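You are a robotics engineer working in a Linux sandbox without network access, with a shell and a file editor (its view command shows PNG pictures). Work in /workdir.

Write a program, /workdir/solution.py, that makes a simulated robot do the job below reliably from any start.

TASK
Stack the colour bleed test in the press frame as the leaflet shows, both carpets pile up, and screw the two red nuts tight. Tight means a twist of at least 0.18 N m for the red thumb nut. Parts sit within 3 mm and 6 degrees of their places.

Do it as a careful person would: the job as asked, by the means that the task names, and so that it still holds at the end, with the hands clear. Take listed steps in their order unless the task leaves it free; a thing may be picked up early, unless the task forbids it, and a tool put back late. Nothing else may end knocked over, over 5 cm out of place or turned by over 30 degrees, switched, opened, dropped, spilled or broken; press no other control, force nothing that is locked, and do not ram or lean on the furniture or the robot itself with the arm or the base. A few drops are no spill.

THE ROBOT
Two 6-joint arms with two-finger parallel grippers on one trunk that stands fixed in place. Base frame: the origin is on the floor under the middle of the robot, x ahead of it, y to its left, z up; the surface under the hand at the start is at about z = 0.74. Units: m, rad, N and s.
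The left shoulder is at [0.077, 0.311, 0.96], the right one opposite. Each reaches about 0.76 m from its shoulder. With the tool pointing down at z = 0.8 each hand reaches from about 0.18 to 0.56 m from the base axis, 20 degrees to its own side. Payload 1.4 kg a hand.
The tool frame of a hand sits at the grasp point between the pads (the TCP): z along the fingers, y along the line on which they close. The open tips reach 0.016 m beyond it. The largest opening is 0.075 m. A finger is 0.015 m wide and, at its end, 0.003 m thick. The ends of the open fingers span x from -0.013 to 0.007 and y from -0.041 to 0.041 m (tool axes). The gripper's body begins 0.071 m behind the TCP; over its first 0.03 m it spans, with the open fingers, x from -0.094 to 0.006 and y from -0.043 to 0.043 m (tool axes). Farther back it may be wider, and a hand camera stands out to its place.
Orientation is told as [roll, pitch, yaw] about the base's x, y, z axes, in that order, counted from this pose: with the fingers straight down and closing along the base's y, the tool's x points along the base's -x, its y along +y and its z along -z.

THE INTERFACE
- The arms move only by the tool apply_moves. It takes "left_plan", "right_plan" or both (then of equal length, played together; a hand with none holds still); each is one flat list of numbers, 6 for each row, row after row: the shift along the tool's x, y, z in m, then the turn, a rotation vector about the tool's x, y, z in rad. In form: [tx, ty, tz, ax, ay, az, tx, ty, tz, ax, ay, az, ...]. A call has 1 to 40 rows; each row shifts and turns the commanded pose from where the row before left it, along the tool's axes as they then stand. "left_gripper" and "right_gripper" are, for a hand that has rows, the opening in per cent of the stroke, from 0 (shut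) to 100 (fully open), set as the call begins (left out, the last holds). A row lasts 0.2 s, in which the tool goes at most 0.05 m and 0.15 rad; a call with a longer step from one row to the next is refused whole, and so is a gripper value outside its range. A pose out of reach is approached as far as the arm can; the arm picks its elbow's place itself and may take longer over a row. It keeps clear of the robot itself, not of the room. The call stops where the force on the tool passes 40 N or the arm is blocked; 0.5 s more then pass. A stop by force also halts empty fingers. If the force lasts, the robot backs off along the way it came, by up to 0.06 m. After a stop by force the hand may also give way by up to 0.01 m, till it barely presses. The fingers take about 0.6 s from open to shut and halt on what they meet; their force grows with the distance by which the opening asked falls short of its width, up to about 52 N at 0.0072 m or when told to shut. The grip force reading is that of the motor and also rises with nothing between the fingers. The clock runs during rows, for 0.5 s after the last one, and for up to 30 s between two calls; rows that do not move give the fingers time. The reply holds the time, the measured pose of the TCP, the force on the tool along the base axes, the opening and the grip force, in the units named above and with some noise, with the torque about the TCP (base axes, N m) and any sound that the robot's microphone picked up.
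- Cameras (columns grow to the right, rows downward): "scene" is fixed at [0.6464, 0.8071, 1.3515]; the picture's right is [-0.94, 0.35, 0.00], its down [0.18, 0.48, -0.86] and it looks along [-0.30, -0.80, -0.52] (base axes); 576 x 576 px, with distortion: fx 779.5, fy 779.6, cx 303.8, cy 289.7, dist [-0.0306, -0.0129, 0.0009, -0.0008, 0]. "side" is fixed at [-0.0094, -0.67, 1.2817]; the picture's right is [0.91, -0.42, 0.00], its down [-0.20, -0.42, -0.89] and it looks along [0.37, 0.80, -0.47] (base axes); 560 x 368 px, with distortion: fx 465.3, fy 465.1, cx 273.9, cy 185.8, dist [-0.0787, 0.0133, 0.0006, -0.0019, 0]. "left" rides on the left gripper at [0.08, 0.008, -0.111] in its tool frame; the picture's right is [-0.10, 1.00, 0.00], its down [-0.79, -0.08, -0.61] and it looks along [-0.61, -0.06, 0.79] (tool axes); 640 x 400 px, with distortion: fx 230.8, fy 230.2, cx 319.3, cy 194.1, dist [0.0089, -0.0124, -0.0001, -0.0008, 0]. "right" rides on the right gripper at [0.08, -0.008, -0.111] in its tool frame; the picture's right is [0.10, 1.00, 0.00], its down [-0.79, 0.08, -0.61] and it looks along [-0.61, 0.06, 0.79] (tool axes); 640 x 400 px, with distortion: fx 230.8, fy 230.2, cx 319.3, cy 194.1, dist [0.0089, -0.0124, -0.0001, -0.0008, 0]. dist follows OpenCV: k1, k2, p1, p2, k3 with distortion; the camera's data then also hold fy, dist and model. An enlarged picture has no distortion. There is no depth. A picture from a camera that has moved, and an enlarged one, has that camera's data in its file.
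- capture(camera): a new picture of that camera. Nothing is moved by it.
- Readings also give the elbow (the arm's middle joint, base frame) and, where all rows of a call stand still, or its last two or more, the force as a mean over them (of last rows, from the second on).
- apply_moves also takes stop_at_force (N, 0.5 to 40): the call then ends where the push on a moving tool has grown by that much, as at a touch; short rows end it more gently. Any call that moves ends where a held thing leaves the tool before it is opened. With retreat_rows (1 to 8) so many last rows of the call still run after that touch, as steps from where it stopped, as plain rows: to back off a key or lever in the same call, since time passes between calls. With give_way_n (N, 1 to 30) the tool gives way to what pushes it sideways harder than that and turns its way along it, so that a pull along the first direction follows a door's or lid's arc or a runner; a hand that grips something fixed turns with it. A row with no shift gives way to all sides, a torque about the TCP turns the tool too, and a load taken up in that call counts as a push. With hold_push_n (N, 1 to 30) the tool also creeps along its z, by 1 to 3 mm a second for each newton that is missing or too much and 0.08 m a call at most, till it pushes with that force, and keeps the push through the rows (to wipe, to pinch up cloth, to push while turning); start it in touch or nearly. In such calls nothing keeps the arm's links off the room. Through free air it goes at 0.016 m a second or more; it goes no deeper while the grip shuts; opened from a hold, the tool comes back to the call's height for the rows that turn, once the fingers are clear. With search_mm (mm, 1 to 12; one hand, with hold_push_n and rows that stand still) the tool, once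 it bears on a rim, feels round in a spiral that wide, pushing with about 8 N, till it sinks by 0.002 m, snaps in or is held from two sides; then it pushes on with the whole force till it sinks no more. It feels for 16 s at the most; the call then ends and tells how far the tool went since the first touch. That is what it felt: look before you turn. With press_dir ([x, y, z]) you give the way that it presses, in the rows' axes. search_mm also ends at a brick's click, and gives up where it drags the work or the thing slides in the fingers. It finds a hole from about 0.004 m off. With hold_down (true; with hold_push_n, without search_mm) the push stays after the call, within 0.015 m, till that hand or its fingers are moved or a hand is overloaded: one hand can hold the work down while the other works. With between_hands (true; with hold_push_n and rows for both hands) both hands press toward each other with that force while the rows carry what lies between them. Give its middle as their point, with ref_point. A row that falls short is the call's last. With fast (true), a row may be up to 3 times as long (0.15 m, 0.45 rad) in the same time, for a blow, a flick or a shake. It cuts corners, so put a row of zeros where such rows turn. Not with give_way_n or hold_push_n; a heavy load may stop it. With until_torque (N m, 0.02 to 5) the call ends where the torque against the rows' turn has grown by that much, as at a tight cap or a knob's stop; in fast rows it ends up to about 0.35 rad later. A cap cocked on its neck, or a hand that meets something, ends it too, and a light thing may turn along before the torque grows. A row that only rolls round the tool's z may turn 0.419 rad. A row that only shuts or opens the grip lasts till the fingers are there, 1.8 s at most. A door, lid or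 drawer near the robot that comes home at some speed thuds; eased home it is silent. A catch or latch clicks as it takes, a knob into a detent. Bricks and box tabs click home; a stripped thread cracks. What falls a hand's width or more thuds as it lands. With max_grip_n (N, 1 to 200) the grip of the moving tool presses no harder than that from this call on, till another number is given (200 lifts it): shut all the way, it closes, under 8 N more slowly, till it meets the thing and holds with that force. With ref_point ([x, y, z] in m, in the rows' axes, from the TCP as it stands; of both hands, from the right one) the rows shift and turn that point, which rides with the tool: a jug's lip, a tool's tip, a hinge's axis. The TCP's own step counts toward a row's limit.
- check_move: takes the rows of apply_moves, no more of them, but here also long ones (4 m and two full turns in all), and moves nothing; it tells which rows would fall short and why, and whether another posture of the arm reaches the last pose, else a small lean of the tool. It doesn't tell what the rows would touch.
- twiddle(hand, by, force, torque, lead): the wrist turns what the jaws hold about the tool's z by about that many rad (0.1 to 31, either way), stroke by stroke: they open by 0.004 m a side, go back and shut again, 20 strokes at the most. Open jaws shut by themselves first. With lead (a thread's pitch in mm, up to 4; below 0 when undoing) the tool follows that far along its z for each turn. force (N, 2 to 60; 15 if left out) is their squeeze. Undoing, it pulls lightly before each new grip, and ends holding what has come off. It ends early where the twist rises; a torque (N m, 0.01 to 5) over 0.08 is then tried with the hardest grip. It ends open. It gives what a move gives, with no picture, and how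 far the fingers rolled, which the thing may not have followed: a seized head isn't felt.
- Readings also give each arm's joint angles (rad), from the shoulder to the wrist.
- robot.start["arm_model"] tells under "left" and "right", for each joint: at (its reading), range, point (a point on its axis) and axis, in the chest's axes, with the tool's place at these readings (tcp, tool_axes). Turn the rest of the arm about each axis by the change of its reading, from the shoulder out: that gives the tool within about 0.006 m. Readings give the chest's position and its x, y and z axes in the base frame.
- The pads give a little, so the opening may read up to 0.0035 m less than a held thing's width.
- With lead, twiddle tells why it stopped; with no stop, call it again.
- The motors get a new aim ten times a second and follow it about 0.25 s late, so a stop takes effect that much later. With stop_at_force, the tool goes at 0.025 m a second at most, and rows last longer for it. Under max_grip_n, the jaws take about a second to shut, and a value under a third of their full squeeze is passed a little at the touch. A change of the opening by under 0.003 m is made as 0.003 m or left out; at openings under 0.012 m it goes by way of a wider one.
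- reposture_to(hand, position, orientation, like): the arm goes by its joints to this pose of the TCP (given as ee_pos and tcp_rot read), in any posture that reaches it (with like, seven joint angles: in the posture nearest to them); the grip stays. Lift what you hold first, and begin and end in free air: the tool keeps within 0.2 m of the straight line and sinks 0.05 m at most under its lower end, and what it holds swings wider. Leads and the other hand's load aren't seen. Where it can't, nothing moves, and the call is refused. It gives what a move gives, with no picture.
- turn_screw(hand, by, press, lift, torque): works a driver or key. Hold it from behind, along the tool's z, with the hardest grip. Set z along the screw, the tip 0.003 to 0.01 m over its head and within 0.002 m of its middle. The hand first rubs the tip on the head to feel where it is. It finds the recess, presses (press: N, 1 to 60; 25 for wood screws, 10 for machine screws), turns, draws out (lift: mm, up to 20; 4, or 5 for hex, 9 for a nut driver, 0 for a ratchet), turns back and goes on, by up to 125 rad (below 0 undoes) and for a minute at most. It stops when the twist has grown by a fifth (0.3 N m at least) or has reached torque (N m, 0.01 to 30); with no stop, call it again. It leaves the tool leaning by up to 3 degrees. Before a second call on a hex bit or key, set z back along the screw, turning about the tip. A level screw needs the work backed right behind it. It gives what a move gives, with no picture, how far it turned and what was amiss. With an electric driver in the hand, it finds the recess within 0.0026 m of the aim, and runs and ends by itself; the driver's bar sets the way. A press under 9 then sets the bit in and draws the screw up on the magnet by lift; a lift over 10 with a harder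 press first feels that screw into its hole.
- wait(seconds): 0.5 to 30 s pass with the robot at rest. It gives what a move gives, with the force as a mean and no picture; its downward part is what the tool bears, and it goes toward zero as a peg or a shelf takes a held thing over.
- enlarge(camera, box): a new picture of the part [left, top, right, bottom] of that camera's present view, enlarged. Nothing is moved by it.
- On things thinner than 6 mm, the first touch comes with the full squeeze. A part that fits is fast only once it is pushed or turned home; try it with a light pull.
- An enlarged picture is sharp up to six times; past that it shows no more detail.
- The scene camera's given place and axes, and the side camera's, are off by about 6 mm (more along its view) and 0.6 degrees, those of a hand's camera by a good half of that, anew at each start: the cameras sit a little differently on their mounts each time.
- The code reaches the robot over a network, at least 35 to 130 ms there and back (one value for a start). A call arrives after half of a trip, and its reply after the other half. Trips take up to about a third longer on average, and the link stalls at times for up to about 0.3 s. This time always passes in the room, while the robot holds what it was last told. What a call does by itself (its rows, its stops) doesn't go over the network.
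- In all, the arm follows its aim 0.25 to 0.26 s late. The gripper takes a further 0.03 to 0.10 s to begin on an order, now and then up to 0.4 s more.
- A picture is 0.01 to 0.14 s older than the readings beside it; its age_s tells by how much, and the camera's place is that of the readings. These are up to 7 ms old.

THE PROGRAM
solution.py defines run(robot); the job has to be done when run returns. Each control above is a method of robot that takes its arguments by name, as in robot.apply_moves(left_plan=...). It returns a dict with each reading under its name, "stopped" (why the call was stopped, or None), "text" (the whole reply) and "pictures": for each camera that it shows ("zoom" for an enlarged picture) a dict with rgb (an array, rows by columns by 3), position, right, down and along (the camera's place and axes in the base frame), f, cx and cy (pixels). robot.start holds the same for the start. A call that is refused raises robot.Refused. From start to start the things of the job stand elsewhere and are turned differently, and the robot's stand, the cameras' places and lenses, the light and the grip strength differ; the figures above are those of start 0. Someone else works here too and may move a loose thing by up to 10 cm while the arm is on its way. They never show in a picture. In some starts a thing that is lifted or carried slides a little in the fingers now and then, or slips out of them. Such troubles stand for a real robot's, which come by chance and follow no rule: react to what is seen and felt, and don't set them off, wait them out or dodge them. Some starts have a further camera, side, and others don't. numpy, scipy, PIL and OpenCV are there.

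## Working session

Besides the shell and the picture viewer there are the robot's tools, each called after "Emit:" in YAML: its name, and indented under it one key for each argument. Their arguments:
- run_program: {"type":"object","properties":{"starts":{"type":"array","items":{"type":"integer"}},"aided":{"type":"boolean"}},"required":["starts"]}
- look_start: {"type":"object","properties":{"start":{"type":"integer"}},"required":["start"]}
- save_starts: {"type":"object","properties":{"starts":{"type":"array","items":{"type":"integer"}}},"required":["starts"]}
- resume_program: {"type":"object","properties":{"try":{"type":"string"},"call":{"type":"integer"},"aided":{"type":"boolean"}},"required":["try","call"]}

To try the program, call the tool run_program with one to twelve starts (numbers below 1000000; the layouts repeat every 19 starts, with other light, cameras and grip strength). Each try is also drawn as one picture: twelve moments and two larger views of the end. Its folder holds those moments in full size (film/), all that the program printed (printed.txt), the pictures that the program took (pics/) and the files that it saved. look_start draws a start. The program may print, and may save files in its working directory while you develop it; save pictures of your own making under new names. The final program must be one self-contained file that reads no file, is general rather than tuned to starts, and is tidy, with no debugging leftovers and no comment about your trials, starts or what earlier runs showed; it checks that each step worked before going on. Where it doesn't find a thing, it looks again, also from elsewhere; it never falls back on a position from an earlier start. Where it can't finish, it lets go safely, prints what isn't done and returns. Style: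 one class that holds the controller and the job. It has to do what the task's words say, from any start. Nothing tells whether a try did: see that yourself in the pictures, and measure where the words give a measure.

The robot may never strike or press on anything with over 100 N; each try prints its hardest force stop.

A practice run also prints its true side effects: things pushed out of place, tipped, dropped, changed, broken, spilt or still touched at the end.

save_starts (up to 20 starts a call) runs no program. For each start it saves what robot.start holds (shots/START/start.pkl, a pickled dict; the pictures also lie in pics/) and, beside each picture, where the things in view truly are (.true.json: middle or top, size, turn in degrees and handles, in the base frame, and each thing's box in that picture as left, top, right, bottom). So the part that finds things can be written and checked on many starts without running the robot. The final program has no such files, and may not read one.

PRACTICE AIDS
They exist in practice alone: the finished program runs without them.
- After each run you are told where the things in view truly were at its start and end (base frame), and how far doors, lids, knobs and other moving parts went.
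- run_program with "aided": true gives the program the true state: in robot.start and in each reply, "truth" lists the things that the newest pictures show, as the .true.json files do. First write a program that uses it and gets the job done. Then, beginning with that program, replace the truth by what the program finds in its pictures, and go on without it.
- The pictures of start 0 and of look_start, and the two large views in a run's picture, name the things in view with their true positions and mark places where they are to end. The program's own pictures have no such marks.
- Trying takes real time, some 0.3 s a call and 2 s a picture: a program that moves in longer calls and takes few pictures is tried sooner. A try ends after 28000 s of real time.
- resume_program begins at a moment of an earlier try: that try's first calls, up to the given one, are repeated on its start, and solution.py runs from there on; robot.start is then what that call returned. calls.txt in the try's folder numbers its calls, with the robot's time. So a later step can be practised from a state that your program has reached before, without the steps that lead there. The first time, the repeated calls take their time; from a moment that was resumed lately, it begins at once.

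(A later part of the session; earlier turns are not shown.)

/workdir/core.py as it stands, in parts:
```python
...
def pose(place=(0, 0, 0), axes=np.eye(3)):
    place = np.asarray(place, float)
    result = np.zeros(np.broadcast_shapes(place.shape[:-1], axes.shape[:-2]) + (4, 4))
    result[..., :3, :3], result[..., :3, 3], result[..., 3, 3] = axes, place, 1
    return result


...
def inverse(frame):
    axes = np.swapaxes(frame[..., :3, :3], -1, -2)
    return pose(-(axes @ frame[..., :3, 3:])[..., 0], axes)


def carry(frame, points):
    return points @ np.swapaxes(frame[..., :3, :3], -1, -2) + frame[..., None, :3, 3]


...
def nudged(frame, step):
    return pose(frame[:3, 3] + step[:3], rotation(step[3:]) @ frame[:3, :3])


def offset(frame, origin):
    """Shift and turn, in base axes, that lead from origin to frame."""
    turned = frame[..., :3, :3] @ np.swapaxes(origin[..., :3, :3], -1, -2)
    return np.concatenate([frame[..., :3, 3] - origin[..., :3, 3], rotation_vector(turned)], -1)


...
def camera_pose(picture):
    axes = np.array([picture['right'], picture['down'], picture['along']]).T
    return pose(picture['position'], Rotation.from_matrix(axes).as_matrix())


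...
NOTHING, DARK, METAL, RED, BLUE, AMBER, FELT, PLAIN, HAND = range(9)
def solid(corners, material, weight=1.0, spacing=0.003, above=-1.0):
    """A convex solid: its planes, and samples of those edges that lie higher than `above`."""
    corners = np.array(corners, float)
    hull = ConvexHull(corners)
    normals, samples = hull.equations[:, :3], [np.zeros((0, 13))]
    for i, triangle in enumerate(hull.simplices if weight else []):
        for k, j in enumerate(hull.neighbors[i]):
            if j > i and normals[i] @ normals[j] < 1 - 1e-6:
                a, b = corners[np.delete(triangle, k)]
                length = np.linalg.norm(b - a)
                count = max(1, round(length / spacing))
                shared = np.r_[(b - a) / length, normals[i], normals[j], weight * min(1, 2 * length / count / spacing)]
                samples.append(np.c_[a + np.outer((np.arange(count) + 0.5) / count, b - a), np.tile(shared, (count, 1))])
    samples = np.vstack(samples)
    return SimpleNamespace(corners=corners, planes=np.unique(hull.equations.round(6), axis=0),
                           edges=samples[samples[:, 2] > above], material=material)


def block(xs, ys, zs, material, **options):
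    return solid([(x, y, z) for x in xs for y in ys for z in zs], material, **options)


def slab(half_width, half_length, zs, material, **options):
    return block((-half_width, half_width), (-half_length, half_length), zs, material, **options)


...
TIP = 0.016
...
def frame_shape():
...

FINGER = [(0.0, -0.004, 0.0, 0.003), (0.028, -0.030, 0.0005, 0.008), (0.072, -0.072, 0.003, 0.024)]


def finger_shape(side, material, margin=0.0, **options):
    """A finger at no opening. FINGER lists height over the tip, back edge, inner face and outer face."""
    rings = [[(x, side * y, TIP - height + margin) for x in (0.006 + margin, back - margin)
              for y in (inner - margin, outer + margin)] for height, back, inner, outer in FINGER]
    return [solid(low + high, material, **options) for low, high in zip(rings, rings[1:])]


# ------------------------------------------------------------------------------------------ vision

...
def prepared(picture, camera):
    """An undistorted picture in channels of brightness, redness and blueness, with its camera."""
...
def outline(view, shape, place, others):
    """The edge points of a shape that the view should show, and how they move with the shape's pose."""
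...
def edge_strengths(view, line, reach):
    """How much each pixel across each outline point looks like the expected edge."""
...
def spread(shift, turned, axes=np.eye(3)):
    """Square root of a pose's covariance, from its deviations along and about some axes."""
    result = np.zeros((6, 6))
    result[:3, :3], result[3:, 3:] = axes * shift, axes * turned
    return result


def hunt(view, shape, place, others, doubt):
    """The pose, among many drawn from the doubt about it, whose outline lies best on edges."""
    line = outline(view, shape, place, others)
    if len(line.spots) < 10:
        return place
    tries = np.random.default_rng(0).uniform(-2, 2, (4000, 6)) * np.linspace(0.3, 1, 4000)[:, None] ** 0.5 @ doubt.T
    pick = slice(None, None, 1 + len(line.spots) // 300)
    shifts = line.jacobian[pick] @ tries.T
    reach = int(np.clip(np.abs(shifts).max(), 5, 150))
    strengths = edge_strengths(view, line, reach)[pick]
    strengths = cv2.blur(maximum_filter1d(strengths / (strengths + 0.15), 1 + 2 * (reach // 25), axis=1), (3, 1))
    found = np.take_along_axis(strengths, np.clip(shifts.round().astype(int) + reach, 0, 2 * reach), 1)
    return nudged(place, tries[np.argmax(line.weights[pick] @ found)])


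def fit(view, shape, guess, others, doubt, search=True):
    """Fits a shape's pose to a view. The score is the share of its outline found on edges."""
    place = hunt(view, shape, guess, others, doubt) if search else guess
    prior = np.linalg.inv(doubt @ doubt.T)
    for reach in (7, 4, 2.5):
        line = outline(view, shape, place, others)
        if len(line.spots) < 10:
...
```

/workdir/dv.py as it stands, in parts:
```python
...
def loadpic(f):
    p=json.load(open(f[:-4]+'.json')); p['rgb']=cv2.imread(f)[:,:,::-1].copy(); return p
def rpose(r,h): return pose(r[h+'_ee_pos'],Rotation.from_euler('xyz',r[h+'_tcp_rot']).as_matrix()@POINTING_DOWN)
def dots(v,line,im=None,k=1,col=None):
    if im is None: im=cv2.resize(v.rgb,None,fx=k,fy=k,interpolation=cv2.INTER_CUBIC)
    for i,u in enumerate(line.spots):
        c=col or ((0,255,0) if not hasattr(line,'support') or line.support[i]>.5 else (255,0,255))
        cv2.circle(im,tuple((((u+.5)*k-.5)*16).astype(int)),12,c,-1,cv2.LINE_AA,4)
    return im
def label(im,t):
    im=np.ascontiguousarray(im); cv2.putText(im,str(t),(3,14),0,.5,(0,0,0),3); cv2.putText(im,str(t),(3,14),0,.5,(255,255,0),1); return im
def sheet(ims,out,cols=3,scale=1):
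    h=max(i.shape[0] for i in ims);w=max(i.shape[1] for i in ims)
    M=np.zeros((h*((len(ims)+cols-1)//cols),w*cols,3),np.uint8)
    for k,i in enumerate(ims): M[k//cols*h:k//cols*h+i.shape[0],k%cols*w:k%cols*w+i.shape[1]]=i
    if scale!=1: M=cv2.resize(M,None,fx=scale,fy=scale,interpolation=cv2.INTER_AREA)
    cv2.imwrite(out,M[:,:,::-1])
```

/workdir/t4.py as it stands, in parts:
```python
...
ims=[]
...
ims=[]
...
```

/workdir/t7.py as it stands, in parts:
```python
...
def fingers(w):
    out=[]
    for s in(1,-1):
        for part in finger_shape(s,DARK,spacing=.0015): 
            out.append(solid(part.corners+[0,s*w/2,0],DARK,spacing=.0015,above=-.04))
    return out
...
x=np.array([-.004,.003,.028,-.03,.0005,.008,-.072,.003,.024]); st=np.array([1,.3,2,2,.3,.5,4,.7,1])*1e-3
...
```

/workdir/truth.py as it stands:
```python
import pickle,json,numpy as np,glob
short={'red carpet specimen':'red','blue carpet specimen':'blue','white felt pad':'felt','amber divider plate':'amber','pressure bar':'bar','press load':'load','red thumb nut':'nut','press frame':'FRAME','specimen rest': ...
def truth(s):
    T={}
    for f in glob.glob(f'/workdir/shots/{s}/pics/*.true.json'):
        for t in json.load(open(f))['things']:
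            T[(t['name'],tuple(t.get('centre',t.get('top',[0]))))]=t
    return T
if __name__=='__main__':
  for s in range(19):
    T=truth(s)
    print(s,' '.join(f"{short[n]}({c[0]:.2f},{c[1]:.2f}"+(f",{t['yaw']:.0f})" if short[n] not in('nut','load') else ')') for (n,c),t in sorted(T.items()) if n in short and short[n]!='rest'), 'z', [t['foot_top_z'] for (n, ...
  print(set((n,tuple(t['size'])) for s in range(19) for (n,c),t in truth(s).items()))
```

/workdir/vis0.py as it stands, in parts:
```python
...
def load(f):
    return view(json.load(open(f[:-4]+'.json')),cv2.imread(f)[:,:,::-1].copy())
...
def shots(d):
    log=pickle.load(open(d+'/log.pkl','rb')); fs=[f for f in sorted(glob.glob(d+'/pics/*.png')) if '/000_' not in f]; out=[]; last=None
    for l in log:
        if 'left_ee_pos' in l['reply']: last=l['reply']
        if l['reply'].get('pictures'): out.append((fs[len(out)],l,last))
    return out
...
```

```bash
cd /workdir && python truth.py && cat t7.py t5.py t6.py && cat vis0.py | sed -n 1,200p | grep -n "def " ; ls runs/005_start0 runs/005_start0/pics | head -80
```

```text
0 amber(0.42,-0.18,-95) blue(0.34,-0.17,-91) FRAME(0.39,0.03,-90) load(0.22,-0.19) bar(0.22,0.15,-86) red(0.31,0.21,-81) nut(0.26,-0.10) nut(0.47,0.01) felt(0.39,0.22,-80) felt(0.46,0.23,-85) z [[0.74, 0.826]] {0}
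1 amber(0.58,-0.18,-89) blue(0.50,-0.19,-85) FRAME(0.48,-0.03,-90) load(0.56,-0.33) bar(0.31,0.04,-77) red(0.43,0.21,-83) nut(0.33,-0.28) nut(0.38,-0.18) felt(0.50,0.22,-82) felt(0.58,0.22,-87) z [[0.74, 0.826]] {0}
2 amber(0.56,-0.30,-70) blue(0.49,-0.33,-66) FRAME(0.48,-0.07,-90) load(0.59,-0.04) bar(0.33,-0.09,-65) red(0.46,0.14,-93) nut(0.36,-0.30) nut(0.40,-0.23) felt(0.53,0.13,-92) felt(0.61,0.13,-97) z [[0.74, 0.826]] {0}
3 amber(0.49,-0.25,-81) blue(0.42,-0.27,-77) FRAME(0.43,-0.07,-90) load(0.25,-0.11) bar(0.53,-0.07,95) red(0.34,0.17,-99) nut(0.34,-0.03) nut(0.35,-0.08) felt(0.41,0.16,-98) felt(0.49,0.14,-103) z [[0.74, 0.826]] {0}
4 amber(0.44,-0.21,-79) blue(0.37,-0.23,-75) FRAME(0.39,0.03,-90) load(0.27,-0.16) bar(0.21,0.08,-82) red(0.30,0.27,-110) nut(0.30,-0.05) nut(0.47,-0.02) felt(0.37,0.24,-109) felt(0.44,0.21,-114) z [[0.74, 0.826]] {0}
5 amber(0.48,-0.23,-85) blue(0.41,-0.24,-81) FRAME(0.39,-0.03,-90) load(0.30,-0.29) bar(0.24,-0.07,-127) red(0.24,0.16,-96) nut(0.32,-0.22) nut(0.48,0.01) felt(0.31,0.15,-95) felt(0.38,0.14,-100) z [[0.74, 0.826]] {0}
6 amber(0.43,-0.09,-69) blue(0.36,-0.12,-65) FRAME(0.39,0.07,-90) load(0.49,0.02) bar(0.23,0.04,-109) red(0.26,0.27,-73) nut(0.26,-0.11) nut(0.50,0.11) felt(0.33,0.28,-72) felt(0.40,0.30,-77) z [[0.74, 0.826]] {0}
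7 amber(0.59,-0.17,-58) blue(0.53,-0.21,-54) FRAME(0.48,0.03,-90) load(0.31,-0.17) bar(0.32,0.05,-68) red(0.41,0.22,-78) nut(0.40,-0.23) nut(0.42,-0.11) felt(0.49,0.24,-77) felt(0.56,0.25,-82) z [[0.74, 0.826]] {0}
8 amber(0.42,-0.20,-117) blue(0.35,-0.17,-113) FRAME(0.48,0.03,-90) load(0.58,0.08) bar(0.31,0.10,97) red(0.40,0.23,-100) nut(0.51,-0.11) nut(0.61,-0.06) felt(0.47,0.21,-99) felt(0.55,0.20,-104) z [[0.74, 0.826]] {0}
9 amber(0.44,-0.12,-83) blue(0.36,-0.13,-79) FRAME(0.39,0.07,-90) load(0.28,-0.11) bar(0.25,0.06,100) red(0.28,0.27,-61) nut(0.28,-0.18) nut(0.49,-0.03) felt(0.35,0.30,-60) felt(0.41,0.34,-65) z [[0.74, 0.826]] {0}
10 amber(0.49,-0.19,-93) blue(0.41,-0.19,-89) FRAME(0.43,-0.03,-90) load(0.28,-0.20) bar(0.25,0.10,-86) red(0.41,0.14,-76) nut(0.26,-0.03) nut(0.31,-0.13) felt(0.49,0.16,-75) felt(0.56,0.17,-80) z [[0.74, 0.826]] {0}
11 amber(0.51,-0.21,-110) blue(0.43,-0.19,-106) FRAME(0.43,0.03,-90) load(0.55,-0.04) bar(0.25,0.07,-95) red(0.34,0.22,-55) nut(0.28,-0.21) nut(0.33,-0.06) felt(0.40,0.26,-54) felt(0.46,0.30,-59) z [[0.74, 0.826]] {0}
12 amber(0.45,-0.21,-82) blue(0.38,-0.23,-78) FRAME(0.39,-0.03,-90) load(0.30,-0.17) bar(0.20,-0.01,74) red(0.23,0.16,-53) nut(0.20,-0.27) nut(0.30,-0.09) felt(0.29,0.20,-52) felt(0.36,0.24,-57) z [[0.74, 0.826]] {0}
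13 amber(0.55,-0.25,-83) blue(0.48,-0.26,-79) FRAME(0.48,-0.03,-90) load(0.30,-0.18) bar(0.29,0.11,-88) red(0.39,0.18,-66) nut(0.41,-0.20) nut(0.62,-0.10) felt(0.46,0.21,-65) felt(0.53,0.24,-70) z [[0.74, 0.826]] {0}
14 amber(0.47,-0.25,-92) blue(0.40,-0.25,-88) FRAME(0.43,-0.07,-90) load(0.24,-0.30) bar(0.30,-0.07,117) red(0.35,0.09,-53) nut(0.32,-0.26) nut(0.39,-0.35) felt(0.41,0.14,-52) felt(0.47,0.18,-57) z [[0.74, 0.826]] {0}
15 amber(0.49,-0.24,-98) blue(0.42,-0.23,-94) FRAME(0.54,-0.03,-90) load(0.60,-0.32) bar(0.34,0.09,-83) red(0.43,0.18,-87) nut(0.36,-0.05) nut(0.43,-0.01) felt(0.50,0.18,-86) felt(0.58,0.18,-91) z [[0.74, 0.826]] {0}
16 amber(0.45,-0.27,-96) blue(0.37,-0.27,-92) FRAME(0.39,-0.07,-90) load(0.32,-0.36) bar(0.20,-0.23,-88) red(0.28,0.11,-94) nut(0.30,-0.19) nut(0.38,-0.36) felt(0.35,0.10,-93) felt(0.43,0.09,-98) z [[0.74, 0.826]] {0}
17 amber(0.46,-0.15,-85) blue(0.39,-0.16,-81) FRAME(0.39,0.03,-90) load(0.49,0.03) bar(0.27,0.05,-84) red(0.33,0.21,-61) nut(0.31,-0.12) nut(0.43,-0.26) felt(0.40,0.25,-60) felt(0.46,0.28,-65) z [[0.74, 0.826]] {0}
18 amber(0.46,-0.16,-73) blue(0.39,-0.19,-69) FRAME(0.39,0.03,-90) load(0.27,-0.10) bar(0.24,0.04,-104) red(0.33,0.24,-68) nut(0.28,-0.16) nut(0.47,-0.06) felt(0.40,0.26,-67) felt(0.47,0.29,-72) z [[0.74, 0.826]] {0}
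{('press frame', (0.18, 0.084, 0.086)), ('specimen rest', (0.078, 0.131, 0.012)), ('green tube plug', (0.015, 0.015, 0.048)), ('blue tube plug', (0.015, 0.015, 0.048)), ('yellow tube plug', (0.015, 0.015, 0.048)), ('leaflet', (0.42, 0.193, 0.265)), ('orange seal ring', (0.158, 0.156, 0.016)), ('pressure bar', (0.176, 0.044, 0.028)), ('cream carpet strip', (0.05, 0.011, 0.086)), ('press load', (0.05, 0.05, 0.062)), ('white felt pad', (0.1, 0.044, 0.006)), ('red thumb nut', (0.028, 0.028, 0.02)), ('specimen rest', (0.078, 0.206, 0.012)), ('amber divider plate', (0.1, 0.044, 0.006)), ('red carpet specimen', (0.1, 0.044, 0.01)), ('red carpet strip', (0.05, 0.011, 0.086)), ('blue carpet specimen', (0.1, 0.044, 0.01))}
from dv import *
import vis0,copy
from scipy.optimize import minimize
data=[]
for f,l,r in vis0.shots('runs/005_start0')[:4]+[x for x in vis0.shots('runs/004_start0') if x[1]['tag']=='frame']:
    h=l['args']['camera'];p=loadpic(f); data.append((prepared(p,inverse(rpose(r,h))@camera_pose(p)),r[h+'_gripper_width'],h,f))
starts=[]
for s in range(19):
    st=pickle.load(open(f'shots/{s}/start.pkl','rb'))
    for h in('left','right'):
        p=st['pictures'][h]; starts.append((prepared(p,inverse(rpose(st,h))@camera_pose(p)),st[h+'_gripper_width'],h,s))
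def fingers(w):
    out=[]
    for s in(1,-1):
        for part in finger_shape(s,DARK,spacing=.0015): 
            out.append(solid(part.corners+[0,s*w/2,0],DARK,spacing=.0015,above=-.04))
    return out
D=spread([.003]*3,[.003]*3)
def total(F,show=False):
    core.FINGER=F; sc=[];ims=[]
    for v,w,h,f in data[:4]+data[4:28:4]:
        r=fit(v,fingers(w),G.get(f,np.eye(4)),[],D,search=f not in G); sc.append(r.score); G.setdefault(f,r.pose)
        if show: ims.append(dots(v,r.line)); print(h,w,round(r.score,2),offset(r.pose,np.eye(4))*1e3)
    if show: sheet(ims[:6],'view/a.png',3)
    return np.mean(sc)
G={}
mk=lambda x:[(0.0,x[0],0.0,x[1]),(x[2],x[3],x[4],x[5]),(0.072,x[6],x[7],x[8])]
x=np.array([-.004,.003,.028,-.03,.0005,.008,-.072,.003,.024]); st=np.array([1,.3,2,2,.3,.5,4,.7,1])*1e-3
best=total(mk(x))
for it in range(5):
    for i in range(9):
        for sg in(1,-1):
            y=x.copy();y[i]+=sg*st[i]*(1 if it<3 else .5); s=total(mk(y))
            if s>best: best,x=s,y;break
    print(round(best,3),x*1e3); G={}; best=total(mk(x))
total(mk(x),True)
O=[]
for v,w,h,s in starts:
    r=fit(v,fingers(w),np.eye(4),[],D); O.append(np.r_[offset(r.pose,np.eye(4))*1e3,r.score])
O=np.array(O);print(np.median(O,0),O.mean(0),O.std(0))
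from vis0 import *
def tri(obs):
    A=0;b=0
    for s,u in obs:
        v=view(pickle.load(open(f'shots/{s}/start.pkl','rb'))['pictures']['scene']); d=v['C'][:3,:3]@rays(v,np.array([u]))[0]; d/=np.linalg.norm(d); M=np.eye(3)-np.outer(d,d); A=A+M; b=b+M@v['C'][:3,3]
    return np.linalg.solve(A,b)
print(tri([(6,(258,93)),(14,(447,98))]),tri([(6,(258,125)),(14,(441,125))]))
sh=shots('runs/005_start0'); ims=[]
extra={'nut':['runs/001_start0/pics/007_zoom.png'],'load':['runs/005_start0/pics/014_zoom.png','runs/001_start0/pics/007_zoom.png'],'bar':['runs/001_start0/pics/008_zoom.png']}
for name,make,p,free,F in[('nut',nutm,dict(r=.0138,b=.007,rb=.009,h=.004),['b','rb','h'],T_(None,[.258,-.101,.74])),('load',loadm,dict(bh=.04,nr=.008,kz=.05,kr=.012,top=.0615),['bh','nr','kz','kr'],T_(None,[.219,-.186,.74])),('bar',barm,dict(bx=.0215,t=.01,pr=.004,ph=.028,hy=.0725,hr=.005),['bx','pr','ph','hy','hr'],T_(rv([0,0,.07]),[.217,.152,.74]))]:
    fs=[f for f,l,r in sh if l['tag']==name and '025' not in f]+extra[name]
    V=[load(f) for f in fs]; S=make(p); Ts=[]
    pr=np.diag(1/np.array([.02]*3+[.03]*3)**2)
    for v in V:
        T0=inv(v['C'])@F; T=coarse(v,S,T0,reach=120)
        if name!='bar': T[:3,:3]=T0[:3,:3]
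        Ts.append(fit(v,S,T,prior=pr)[0])
    p=dims(V,Ts,make,p,free,its=5,prior=pr*10)
    for v,T in list(zip(V,Ts))[-3:]:
        im=draw(v,make(p),T,k=2); u=outline(v,make(p),T)['u'].mean(0).astype(int)*2; y=max(0,u[1]-220);x=max(0,u[0]-220); ims.append(im[y:y+440,x:x+440])
sheet(ims,'view/a.png',5)
from kin import *
import pickle,truth
def ik(T,side):
    p=T[...,:3,3];x=T[...,:3,0];z=T[...,:3,2]
    W=p-.166*z-.044*x-[.06,.3*side,.96]
    a=np.arctan2(W[...,1],W[...,0]); r=np.stack([np.cos(a),np.sin(a),0*a],-1); n=np.stack([-np.sin(a),np.cos(a),0*a],-1)
    zr=(z*r).sum(-1); pit=np.arctan2(zr,z[...,2])%(2*np.pi)
    u=np.hypot(W[...,0],W[...,1])-.02-.074*np.sin(pit); w=W[...,2]-.074*np.cos(pit)
    l1,l2=.264,np.hypot(.245,.06); c=(u*u+w*w-l1*l1-l2*l2)/(2*l1*l2); e=np.arccos(np.clip(c,-1,1))
    q2=np.arctan2(u,w)-np.arctan2(l2*np.sin(e),l1+l2*np.cos(e)); q3=e+np.arctan2(.06,.245); q4=pit-q2-q3
    a5=np.cross(n,z); a5/=np.linalg.norm(a5,axis=-1,keepdims=True)
    q6=np.arctan2((np.cross(x,a5)*z).sum(-1),(x*a5).sum(-1))*side
    return np.stack([-side*a,q2,q3,q4,np.pi/2+side*np.arcsin((z*n).sum(-1)),q6],-1)
a=Arm(pickle.load(open('shots/0/start.pkl','rb')),'right');q=np.array([.5,.7,1,.9,1.3,.6]);print(ik(a.fk(q),-1))
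a=Arm(pickle.load(open('shots/0/start.pkl','rb')),'left');print(ik(a.fk(q),1))
def ok(p,yaw,tilt,roll,side,up):
    for dz in(0,up):
        q=ik(tool(np.array(p)+[0,0,dz],yaw,-tilt,roll),side)
        if q[2]<.48 or abs(q[3])>1.47 or abs(q[5])>1.97: return False
    return True
for s in range(19):
    T=truth.truth(s); F=[c for n,c in T if n=='press frame'][0]; out=[]
    for (n,c),t in sorted(T.items()):
        k=truth.short.get(n)
        if k not in('red','blue','felt','amber','bar'): continue
        best=None
        for roll in(0,4,-4,8,-8,12,-12,16,-16):
          for tilt in range(10,50,5):
            for side in(1,-1):
              for f1 in(0,np.pi):
                if not ok([c[0],c[1],c[2]+.014],np.radians(t['yaw'])+f1,np.radians(tilt),np.radians(roll),side,.05): continue
                for f2 in(-np.pi/2,np.pi/2):
                    if ok([F[0],F[1],.78],f2,np.radians(tilt),0,side,.075) and best is None: best=(k,'LR'[side<0],tilt,roll)
        out.append(best or (k,None))
    print(s,' '.join('%s:%s'%(b[0],','.join(map(str,b[1:]))) for b in out))
7:def solid(pts,mat,weight=1.0,step=0.003,top=False):
23:def block(x,y,z,mat,**k): return solid([(a,b,c) for a in x for b in y for c in z],mat,**k)
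24:def drum(c,r,z,mat,r2=None,n=32,**k):
27:def cast(scene,D):
39:def view(p,rgb=None):
45:def load(f):
47:def proj(v,P): return P[:,:2]/P[:,2:]*v['K'][[0,1],[0,1]]+v['K'][:2,2]
48:def rays(v,u): return np.c_[(u-v['K'][:2,2])/v['K'][[0,1],[0,1]],np.ones(len(u))]
49:def outline(v,solids,T,others=(),side=1.5):
67:def profiles(v,o,reach,img=None,step=1.0,along=(-2,0,2)):
81:def peaks(d,s,k=4):
88:def jac(v,o,T):
92:def bump(T,x): return T_(rv(x[3:])@T[:3,:3],T[:3,3]+x[:3])
93:def fit(v,solids,T,others=(),sched=(16,8,4,2),prior=None):
108:def coarse(v,solids,T,others=(),reach=80):
130:def draw(v,solids,T,others=(),col=(0,255,0),im=None,k=1):
135:def sheet(ims,out,cols=3):
141:def frame(p):
148:def shots(d):
155:def dims(views,Ts,make,p,free,others=lambda i:(),its=5,sched=(6,3,2),prior=None,side=True):
178:def nutm(p): return [drum((0,0),p['r'],(p['b'],.02),RED,n=40),drum((0,0),p['rb'],(0,p['b']),RED,weight=.3),drum((0,0),p['h'],(.0199,.02005),DARK)]
179:def loadm(p): return [drum((0,0),.025,(0,p['bh']),DARK,n=48),drum((0,0),p['nr'],(p['bh'],p['kz']),DARK),drum((0,0),p['kr'],(p['kz'],p['top']),DARK)]
180:def barm(p): return [block((-p['bx'],p['bx']),(-.0875,.0875),(0,p['t']),METAL,top=True,step=.004),drum((0,0),p['pr'],(p['t'],p['ph']),METAL)]+[drum((0,s*p['hy']),p['hr'],(p['t']-.0001,p['t']+.00005),BACK,top=True) for s in(1,-1)]
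runs/005_start0:
calls.txt
film
film.png
log.pkl
out.txt
pics
printed.txt
solution.py

runs/005_start0/pics:
000_left.json
000_left.png
000_right.json
000_right.png
000_scene.json
000_scene.png
000_side.json
000_side.png
003_zoom.json
003_zoom.png
006_zoom.json
006_zoom.png
008_zoom.json
008_zoom.png
010_zoom.json
010_zoom.png
014_zoom.json
014_zoom.png
015_zoom.json
015_zoom.png
018_zoom.json
018_zoom.png
020_zoom.json
020_zoom.png
022_zoom.json
022_zoom.png
025_zoom.json
025_zoom.png
027_zoom.json
027_zoom.png
030_zoom.json
030_zoom.png
032_zoom.json
032_zoom.png
034_zoom.json
034_zoom.png
037_zoom.json
037_zoom.png
039_zoom.json
039_zoom.png
041_zoom.json
041_zoom.png
045_zoom.json
045_zoom.png
048_zoom.json
048_zoom.png
050_zoom.json
050_zoom.png
052_zoom.json
052_zoom.png
055_zoom.json
055_zoom.png
057_zoom.json
057_zoom.png
059_zoom.json
059_zoom.png
061_zoom.json
061_zoom.png
```

View /workdir/start0/pics/000_scene.png

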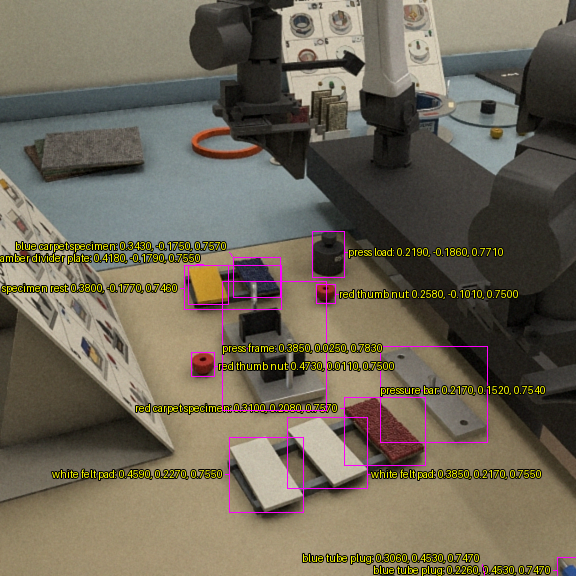

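View /workdir/start0/pics/000_right.png

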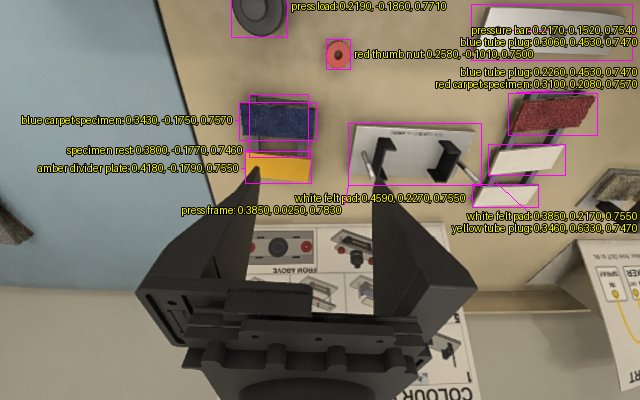

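```bash
cd /workdir && python - <<'E'
import pickle,numpy as np,truth
np.set_printoptions(precision=4,suppress=True,linewidth=200)
for s in range(19):
    st=pickle.load(open(f'shots/{s}/start.pkl','rb'))
    T=truth.truth(s)
    other=[(n.split()[-1][:5],c[0],c[1]) for (n,c),t in T.items() if n not in truth.short and abs(c[1])<.55]
    print(s,st['chest position'],np.round(st['left_ee_pos'],2),np.round(st['right_ee_pos'],2),st['chest axes'][0],other)
print(st.keys()); print({k:v for k,v in st['pictures']['left'].items() if k!='rgb'}); print(st['arm_model']['left'])
E
cat runs/005_start0/calls.txt | head -5; cat runs/005_start0/printed.txt | head -20; python - <<'E'
import pickle
L=pickle.load(open('/workdir/runs/005_start0/log.pkl','rb'))
print(L[0]['reply']['text']); print(L[2]['reply']['text'], L[2]['reply']['pictures'])
E
```

```text
0 [0.0, -0.0001, 0.9601] [0.26 0.46 0.99] [ 0.31 -0.13  0.96] [1.0, 0.0004, 0.0] [('plug', 0.226, 0.453), ('plug', 0.306, 0.453)]
1 [-0.0001, -0.0003, 0.9599] [0.28 0.44 0.96] [ 0.34 -0.21  0.96] [1.0, 0.0, 0.0] [('plug', 0.326, 0.403), ('plug', 0.406, 0.403)]
2 [-0.0001, 0.0, 0.96] [0.31 0.11 0.99] [ 0.33 -0.22  0.96] [1.0, 0.0, 0.0] [('plug', 0.326, 0.353), ('plug', 0.406, 0.353)]
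3 [0.0, -0.0, 0.96] [0.32 0.09 0.96] [ 0.3  -0.14  0.96] [1.0, 0.0, 0.0] [('plug', 0.356, 0.353), ('plug', 0.276, 0.353), ('leafl', 0.686, -0.093)]
4 [-0.0, 0.0001, 0.9599] [0.34 0.19 0.96] [ 0.3  -0.14  0.96] [1.0, 0.0, 0.0] [('plug', 0.306, 0.453), ('plug', 0.226, 0.453), ('leafl', 0.626, 0.006)]
5 [-0.0, 0.0, 0.9601] [0.27 0.04 0.96] [ 0.33 -0.21  0.96] [1.0, 0.0, 0.0] [('leafl', 0.635, -0.043), ('plug', 0.306, 0.403), ('plug', 0.226, 0.403)]
6 [-0.0002, -0.0001, 0.9601] [0.32 0.24 0.96] [ 0.29 -0.42  0.96] [1.0, 0.0004, 0.0] [('plug', 0.306, 0.503), ('plug', 0.226, 0.503)]
7 [-0.0001, 0.0001, 0.9601] [0.3  0.14 0.96] [ 0.29 -0.17  1.01] [1.0, 0.0, 0.0] [('plug', 0.326, 0.453), ('plug', 0.406, 0.453)]
8 [-0.0001, -0.0001, 0.96] [0.34 0.2  0.96] [ 0.28 -0.44  1.  ] [1.0, 0.0, 0.0] [('plug', 0.326, 0.453), ('plug', 0.406, 0.453)]
9 [-0.0, -0.0003, 0.96] [0.31 0.25 0.96] [ 0.32 -0.08  0.96] [1.0, 0.0, 0.0] [('plug', 0.306, 0.503), ('plug', 0.226, 0.503), ('leafl', 0.697, 0.025)]
10 [-0.0001, 0.0001, 0.9601] [0.28 0.44 0.96] [ 0.29 -0.17  0.98] [1.0, 0.0, 0.0] [('plug', 0.276, 0.403), ('plug', 0.356, 0.403)]
11 [0.0001, -0.0, 0.9598] [0.31 0.13 0.96] [ 0.31 -0.12  0.96] [1.0, 0.0, 0.0] [('plug', 0.276, 0.453), ('plug', 0.356, 0.453)]
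12 [0.0, 0.0001, 0.9598] [0.32 0.09 0.96] [ 0.34 -0.2   0.96] [1.0, 0.0, 0.0] [('leafl', 0.605, -0.02), ('plug', 0.306, 0.403), ('plug', 0.226, 0.403)]
13 [-0.0001, 0.0001, 0.9601] [0.33 0.09 0.96] [ 0.29 -0.16  0.99] [1.0, 0.0, 0.0] [('plug', 0.326, 0.403), ('plug', 0.406, 0.403)]
14 [0.0001, -0.0001, 0.96] [0.27 0.05 0.96] [ 0.32 -0.23  0.96] [1.0, 0.0, 0.0] [('plug', 0.276, 0.353), ('plug', 0.356, 0.353), ('leafl', 0.68, -0.081)]
15 [-0.0001, -0.0001, 0.9599] [0.3  0.14 0.96] [ 0.33 -0.21  0.96] [1.0, 0.0, 0.0] [('plug', 0.376, 0.403), ('plug', 0.456, 0.403)]
16 [0.0001, -0.0001, 0.9598] [ 0.27 -0.01  0.96] [ 0.3  -0.26  0.96] [1.0, 0.0, 0.0] [('leafl', 0.676, -0.031), ('plug', 0.306, 0.353), ('plug', 0.226, 0.353)]
17 [0.0001, -0.0, 0.9601] [0.3  0.15 0.99] [ 0.32 -0.11  0.96] [1.0, 0.0, 0.0] [('leafl', 0.68, -0.021), ('plug', 0.306, 0.453), ('plug', 0.226, 0.453)]
18 [-0.0, 0.0001, 0.96] [0.36 0.22 0.96] [ 0.32 -0.1   0.96] [1.0, 0.0, 0.0] [('plug', 0.306, 0.453), ('leafl', 0.642, 0.117), ('plug', 0.226, 0.453)]
dict_keys(['stopped', 'text', 't', 'left_ee_pos', 'left_tcp_rot', 'left_force', 'left_moment', 'left_gripper_width', 'left_grasp_force', 'left_joint angles', 'left_elbow', 'right_ee_pos', 'right_tcp_rot', 'right_force', 'right_moment', 'right_gripper_width', 'right_grasp_force', 'right_joint angles', 'right_elbow', 'chest position', 'chest axes', 'pictures', 'arm_model'])
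{'position': array([0.2773, 0.2273, 1.0731]), 'right': array([ 0.0964,  0.9953, -0.0074]), 'down': array([ 0.7865, -0.0716,  0.6135]), 'along': array([ 0.6101, -0.0649, -0.7896]), 'f': 230.8, 'cx': 319.3, 'cy': 194.1, 'fy': 230.2, 'dist': array([ 0.0089, -0.0124, -0.0001, -0.0008,  0.    ]), 'model': 'radial', 'age_s': 0.043}
{'at': [0.22811, 0.30648, 0.0, 1.54165, 1.29242, 1.56364, 0.22881], 'range': [[-2.58309, 3.01942], [-1.53589, 2.05949], [0.0, 0.0], [0.03491, 3.05433], [-1.53589, 1.53589], [0.03491, 3.10669], [-2.05949, 2.05949]], 'point': [[0.06, 0.3, -0.0409], [0.0795, 0.2955, 0.0], [0.0795, 0.2955, 0.0], [0.1571, 0.2774, 0.2517], [0.4026, 0.2204, 0.2423], [0.4412, 0.2115, 0.1683], [0.4027, 0.2202, 0.133]], 'axis': [[0.0, 0.0, -1.0], [0.2262, 0.9741, 0.0], [0.0, 0.0, 0.0], [0.2262, 0.9741, 0.0], [0.2262, 0.9741, 0.0], [0.9741, -0.2262, 0.001], [0.0007, 0.0072, 1.0]], 'slides': [False, False, False, False, False, False, False], 'tcp': [0.3586, 0.2192, 0.002], 'tool_axes': [[-1.0, -0.0007, 0.0007], [-0.0007, 1.0, -0.0072], [-0.0007, -0.0072, -1.0]]}
1 1.5 s apply_moves
2 3.3 s apply_moves
3 3.4 s enlarge
4 5.5 s apply_moves
5 5.6 s enlarge
t: 1.5
left_ee_pos: [0.2615, 0.4605, 0.9896]
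left_tcp_rot: [0.014, -0.004, 0.0]
left_force: [-0.2, -0.1, 0.1]
left_mean force: [0.11, -0.23, -0.21]
left_moment: [0.02, 0.03, -0.01]
left_gripper_width: 0.0752
left_grasp_force: 0.1
left_joint angles: [-0.572, 0.072, 0.0, 1.714, 1.346, 1.581, -0.572]
left_elbow: [0.092, 0.321, 1.223]
right_ee_pos: [0.2707, -0.1203, 0.9291]
right_tcp_rot: [0.0, 0.005, 0.005]
right_force: [1.2, 1.0, 0.9]
right_mean force: [2.39, 1.11, 0.38]
right_moment: [0.01, -0.01, 0.04]
right_gripper_width: 0.0752
right_grasp_force: 0.0
right_joint angles: [0.613, 0.175, 0.0, 1.838, 1.133, 1.567, 0.609]
right_elbow: [0.1139, -0.262, 1.22]
right joints allow a turn about the tool's z of: [1.396, -2.793]
chest position: [0.0, -0.0001, 0.9601]
chest axes: [[1.0, 0.0, 0.0], [0.0, 1.0, 0.0], [0.0, 0.0, 1.0]]
1.98 times; it has an f, cx and cy of its own {'zoom': {'position': array([ 0.1911, -0.1288,  1.0409]), 'right': array([-0.1024,  0.9948, -0.0013]), 'down': array([0.7901, 0.0821, 0.6076]), 'along': array([ 0.6045,  0.0612, -0.7943]), 'f': 456.4, 'cx': 318.0, 'cy': 186.5, 'age_s': 0.034}}
```

```bash
cd /workdir && mkdir -p old && mv e1.py e2.py e3.py t1.py t2.py t3.py t4.py t5.py t6.py t7.py cal0.pkl exp_base.py old/ && python - <<'E'
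s=open('core.py').read()
s=s.replace("FINGER = [(0.0, -0.004, 0.0, 0.003), (0.028, -0.030, 0.0005, 0.008), (0.072, -0.072, 0.003, 0.024)]",
"FINGER = [(0.0, -0.004, 0.0, 0.00285), (0.025, -0.026, 0.00035, 0.0075), (0.072, -0.064, 0.003, 0.027)]")
a=s.index("def finger_shape"); b=s.index("# ------------------------------------------------------------------------------------------ vision")
s=s[:a]+'''def finger_shape(opening, material, margin=0.0, **options):
    """Both fingers. FINGER lists height over the tip, back edge, inner face and outer face."""
    shape = []
    for side in (1, -1):
        rings = [[(x, side * (y + opening / 2), TIP - height + margin) for x in (0.006 + margin, back - margin)
                  for y in (inner - margin, outer + margin)] for height, back, inner, outer in FINGER]
        shape += [solid(low + high, material, **options) for low, high in zip(rings, rings[1:])]
    return shape


def hand_shape(opening, margin=0.0):
    return finger_shape(opening, HAND, margin, spacing=0.004) + [
        slab(0.035 + margin, opening / 2 + 0.026, (-0.072, -0.056), HAND, x=-0.029, spacing=0.008),
        slab(0.05 + margin, 0.044, (-0.2, -0.071), HAND, x=-0.044, spacing=0.015),
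        block((0, 0.097), (-0.021, 0.021), (-0.128, -0.098), HAND, spacing=0.008)]


def distance(shape, points):
    return np.min([(points @ part.planes[:, :3].T + part.planes[:, 3]).max(-1).min(-1) for part in shape], 0)


def clearance(shape, places, scene):
    """The least gap between a shape at each of some poses and a scene of (shape, pose) pairs."""
    gaps, own = np.full(len(places), 0.05), np.vstack([part.points for part in shape])
    for other, place in scene:
        relative, theirs = inverse(place) @ places, np.vstack([part.points for part in other])
        moved = carry(relative, own)
        near = ((moved.max(1) > theirs.min(0) - 0.05) & (moved.min(1) < theirs.max(0) + 0.05)).all(1)
        if near.any():
            gaps[near] = np.min([gaps[near], distance(other, moved[near]),
                                 distance(shape, carry(inverse(relative[near]), theirs))], 0)
    return gaps


'''+s[b:]
s=s.replace('''    for i, triangle in enumerate(hull.simplices if weight else []):''','''    for i, triangle in enumerate(hull.simplices):''')
s=s.replace('''    return SimpleNamespace(corners=corners, planes=np.unique(hull.equations.round(6), axis=0),
                           edges=samples[samples[:, 2] > above], material=material)''','''    return SimpleNamespace(points=np.vstack([corners[::1 + len(corners) // 32], samples[::1 + len(samples) // 120, :3]]),
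                           planes=np.unique(hull.equations.round(6), axis=0), material=material,
                           edges=samples[(samples[:, 2] > above) & (samples[:, 12] > 0)])''')
s=s.replace('''def slab(half_width, half_length, zs, material, **options):
    return block((-half_width, half_width), (-half_length, half_length), zs, material, **options)''','''def slab(half_width, half_length, zs, material, x=0.0, **options):
    return block((x - half_width, x + half_width), (-half_length, half_length), zs, material, **options)''')
a=s.index("def hunt("); b=s.index("def fit(")
s=s[:a]+'''def hunt(view, shape, place, others, doubt):
    """The pose, among many drawn from the doubt about it, whose outline lies best on edges."""
    line = outline(view, shape, place, others)
    if len(line.spots) < 10:
        return place
    pick, random = slice(None, None, 1 + len(line.spots) // 250), np.random.default_rng(0)
    slopes = line.jacobian[pick] @ doubt
    reach = int(np.clip(3 * np.linalg.norm(slopes, axis=1).max(), 5, 150))
    strengths = edge_strengths(view, line, reach)[pick]
    strengths = strengths / (strengths + 0.15)
    best = np.zeros((1, 6))
    for width in (1.1, 0.4, 0.15):
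        tries = best[random.integers(len(best), size=2500)] + random.normal(0, width, (2500, 6))
        slack = 1 + 2 * int(width * reach / 20)
        widened = cv2.blur(maximum_filter1d(strengths, slack, axis=1), (slack + 2, 1))
        found = np.take_along_axis(widened, np.clip((slopes @ tries.T).round().astype(int) + reach, 0, 2 * reach), 1)
        best = tries[np.argsort(0.003 * (tries ** 2).sum(1) - np.average(found, 0, line.weights[pick] + 1e-9))[:12]]
    return nudged(place, doubt @ best[0])


'''+s[b:]
open('core.py','w').write(s)
E
cat > t8.py <<'E'
from dv import *
import vis0,time
S=frame_shape(); F=pose([.385,.025,.74]); ims=[]
for f,l,r in [x for x in vis0.shots('runs/004_start0') if x[1]['tag']=='frame']:
    h=l['args']['camera'];p=loadpic(f); v=prepared(p,camera_pose(p)); t=time.time()
    H=[(hand_shape(.075,.004),rpose(r,h))]
    m=fit(v,S,F,H,spread([.015]*3,[.04,.04,.06])); s1=m.score
    m=fit(v,S,m.pose,H,spread([.004]*3,[.02,.02,.02]))
    print(h,round(s1,2),round(m.score,2),offset(m.pose,F)*1e3,round(time.time()-t,2)); ims.append(label(dots(v,m.line),round(m.score,2)))
sheet(ims[::3],'view/a.png',3,.8)
E
rm -f view/a.png; python t8.py
```

```text
right 0.85 0.85 [  3.2931  -9.6415   3.3365 -29.9112  12.3466  39.7271] 0.12
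right 0.88 0.88 [  4.6268  -4.0076   4.5969 -22.7398  10.9472  41.2962] 0.12
right 0.85 0.85 [  2.246   -0.6098   3.5875 -24.7981  16.4468  39.2649] 0.14
right 0.85 0.85 [  4.0809  -1.0065   2.2705 -10.4944  10.3798  29.5109] 0.12
right 0.86 0.86 [  4.2655  -2.1177   3.9839 -17.1185  13.5423  32.718 ] 0.1
right 0.87 0.87 [-1.5566 -0.0284 -0.2689 -9.2491 22.6462 34.3091] 0.09
right 0.85 0.85 [ -0.0496 -10.8528  -0.3487 -29.8534  18.0505  35.637 ] 0.12
right 0.85 0.85 [  0.7833  -6.19     1.1556 -24.5129  12.7032  40.3206] 0.1
right 0.86 0.86 [  0.1452  -2.6686   2.0303 -16.8214  18.9427  42.5636] 0.1
right 0.86 0.86 [ -3.7419  -0.5853   0.7685 -14.2951  27.5868  37.505 ] 0.11
right 0.86 0.86 [  0.4636  -4.2122   0.1254 -17.2499  19.4172  35.7621] 0.19
right 0.85 0.85 [  5.5967  -5.8176   0.8616 -31.3017  -1.7975  34.8723] 0.14
left 0.85 0.85 [  5.8344 -20.0601   5.3522 -53.5015 -38.6501 103.6943] 0.17
left 0.89 0.88 [ -3.0144 -19.7535   4.6351 -58.1489 -28.1263 102.9823] 0.14
left 0.86 0.86 [ -9.2921 -15.5831   5.8563 -58.8046 -22.4844 103.5199] 0.15
left 0.83 0.83 [-10.1194 -13.3982   8.6938 -67.0271   3.0968  97.359 ] 0.12
left 0.85 0.85 [-14.1526 -17.808    4.5457 -61.5355  -8.4602 100.5014] 0.13
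left 0.87 0.87 [ -1.8103  -5.5903   9.875  -52.2486  -6.7115 105.1442] 0.09
left 0.85 0.85 [ 17.1786 -12.4425   7.9082 -42.964  -44.181  107.8005] 0.11
left 0.85 0.85 [  9.8571 -17.7309   8.0677 -52.2541 -41.7645 102.4234] 0.1
left 0.87 0.87 [  3.3062 -15.7954   7.9741 -59.5363 -37.6976 101.0722] 0.1
left 0.88 0.88 [ -0.8429  -9.1533   8.3666 -62.3233 -22.6287 105.0326] 0.1
left 0.87 0.87 [  5.48   -11.4791  10.0229 -57.2128 -32.659  109.0779] 0.12
left 0.86 0.86 [ -0.5619 -17.943   12.3715 -76.5523 -19.3363  97.1411] 0.11
```

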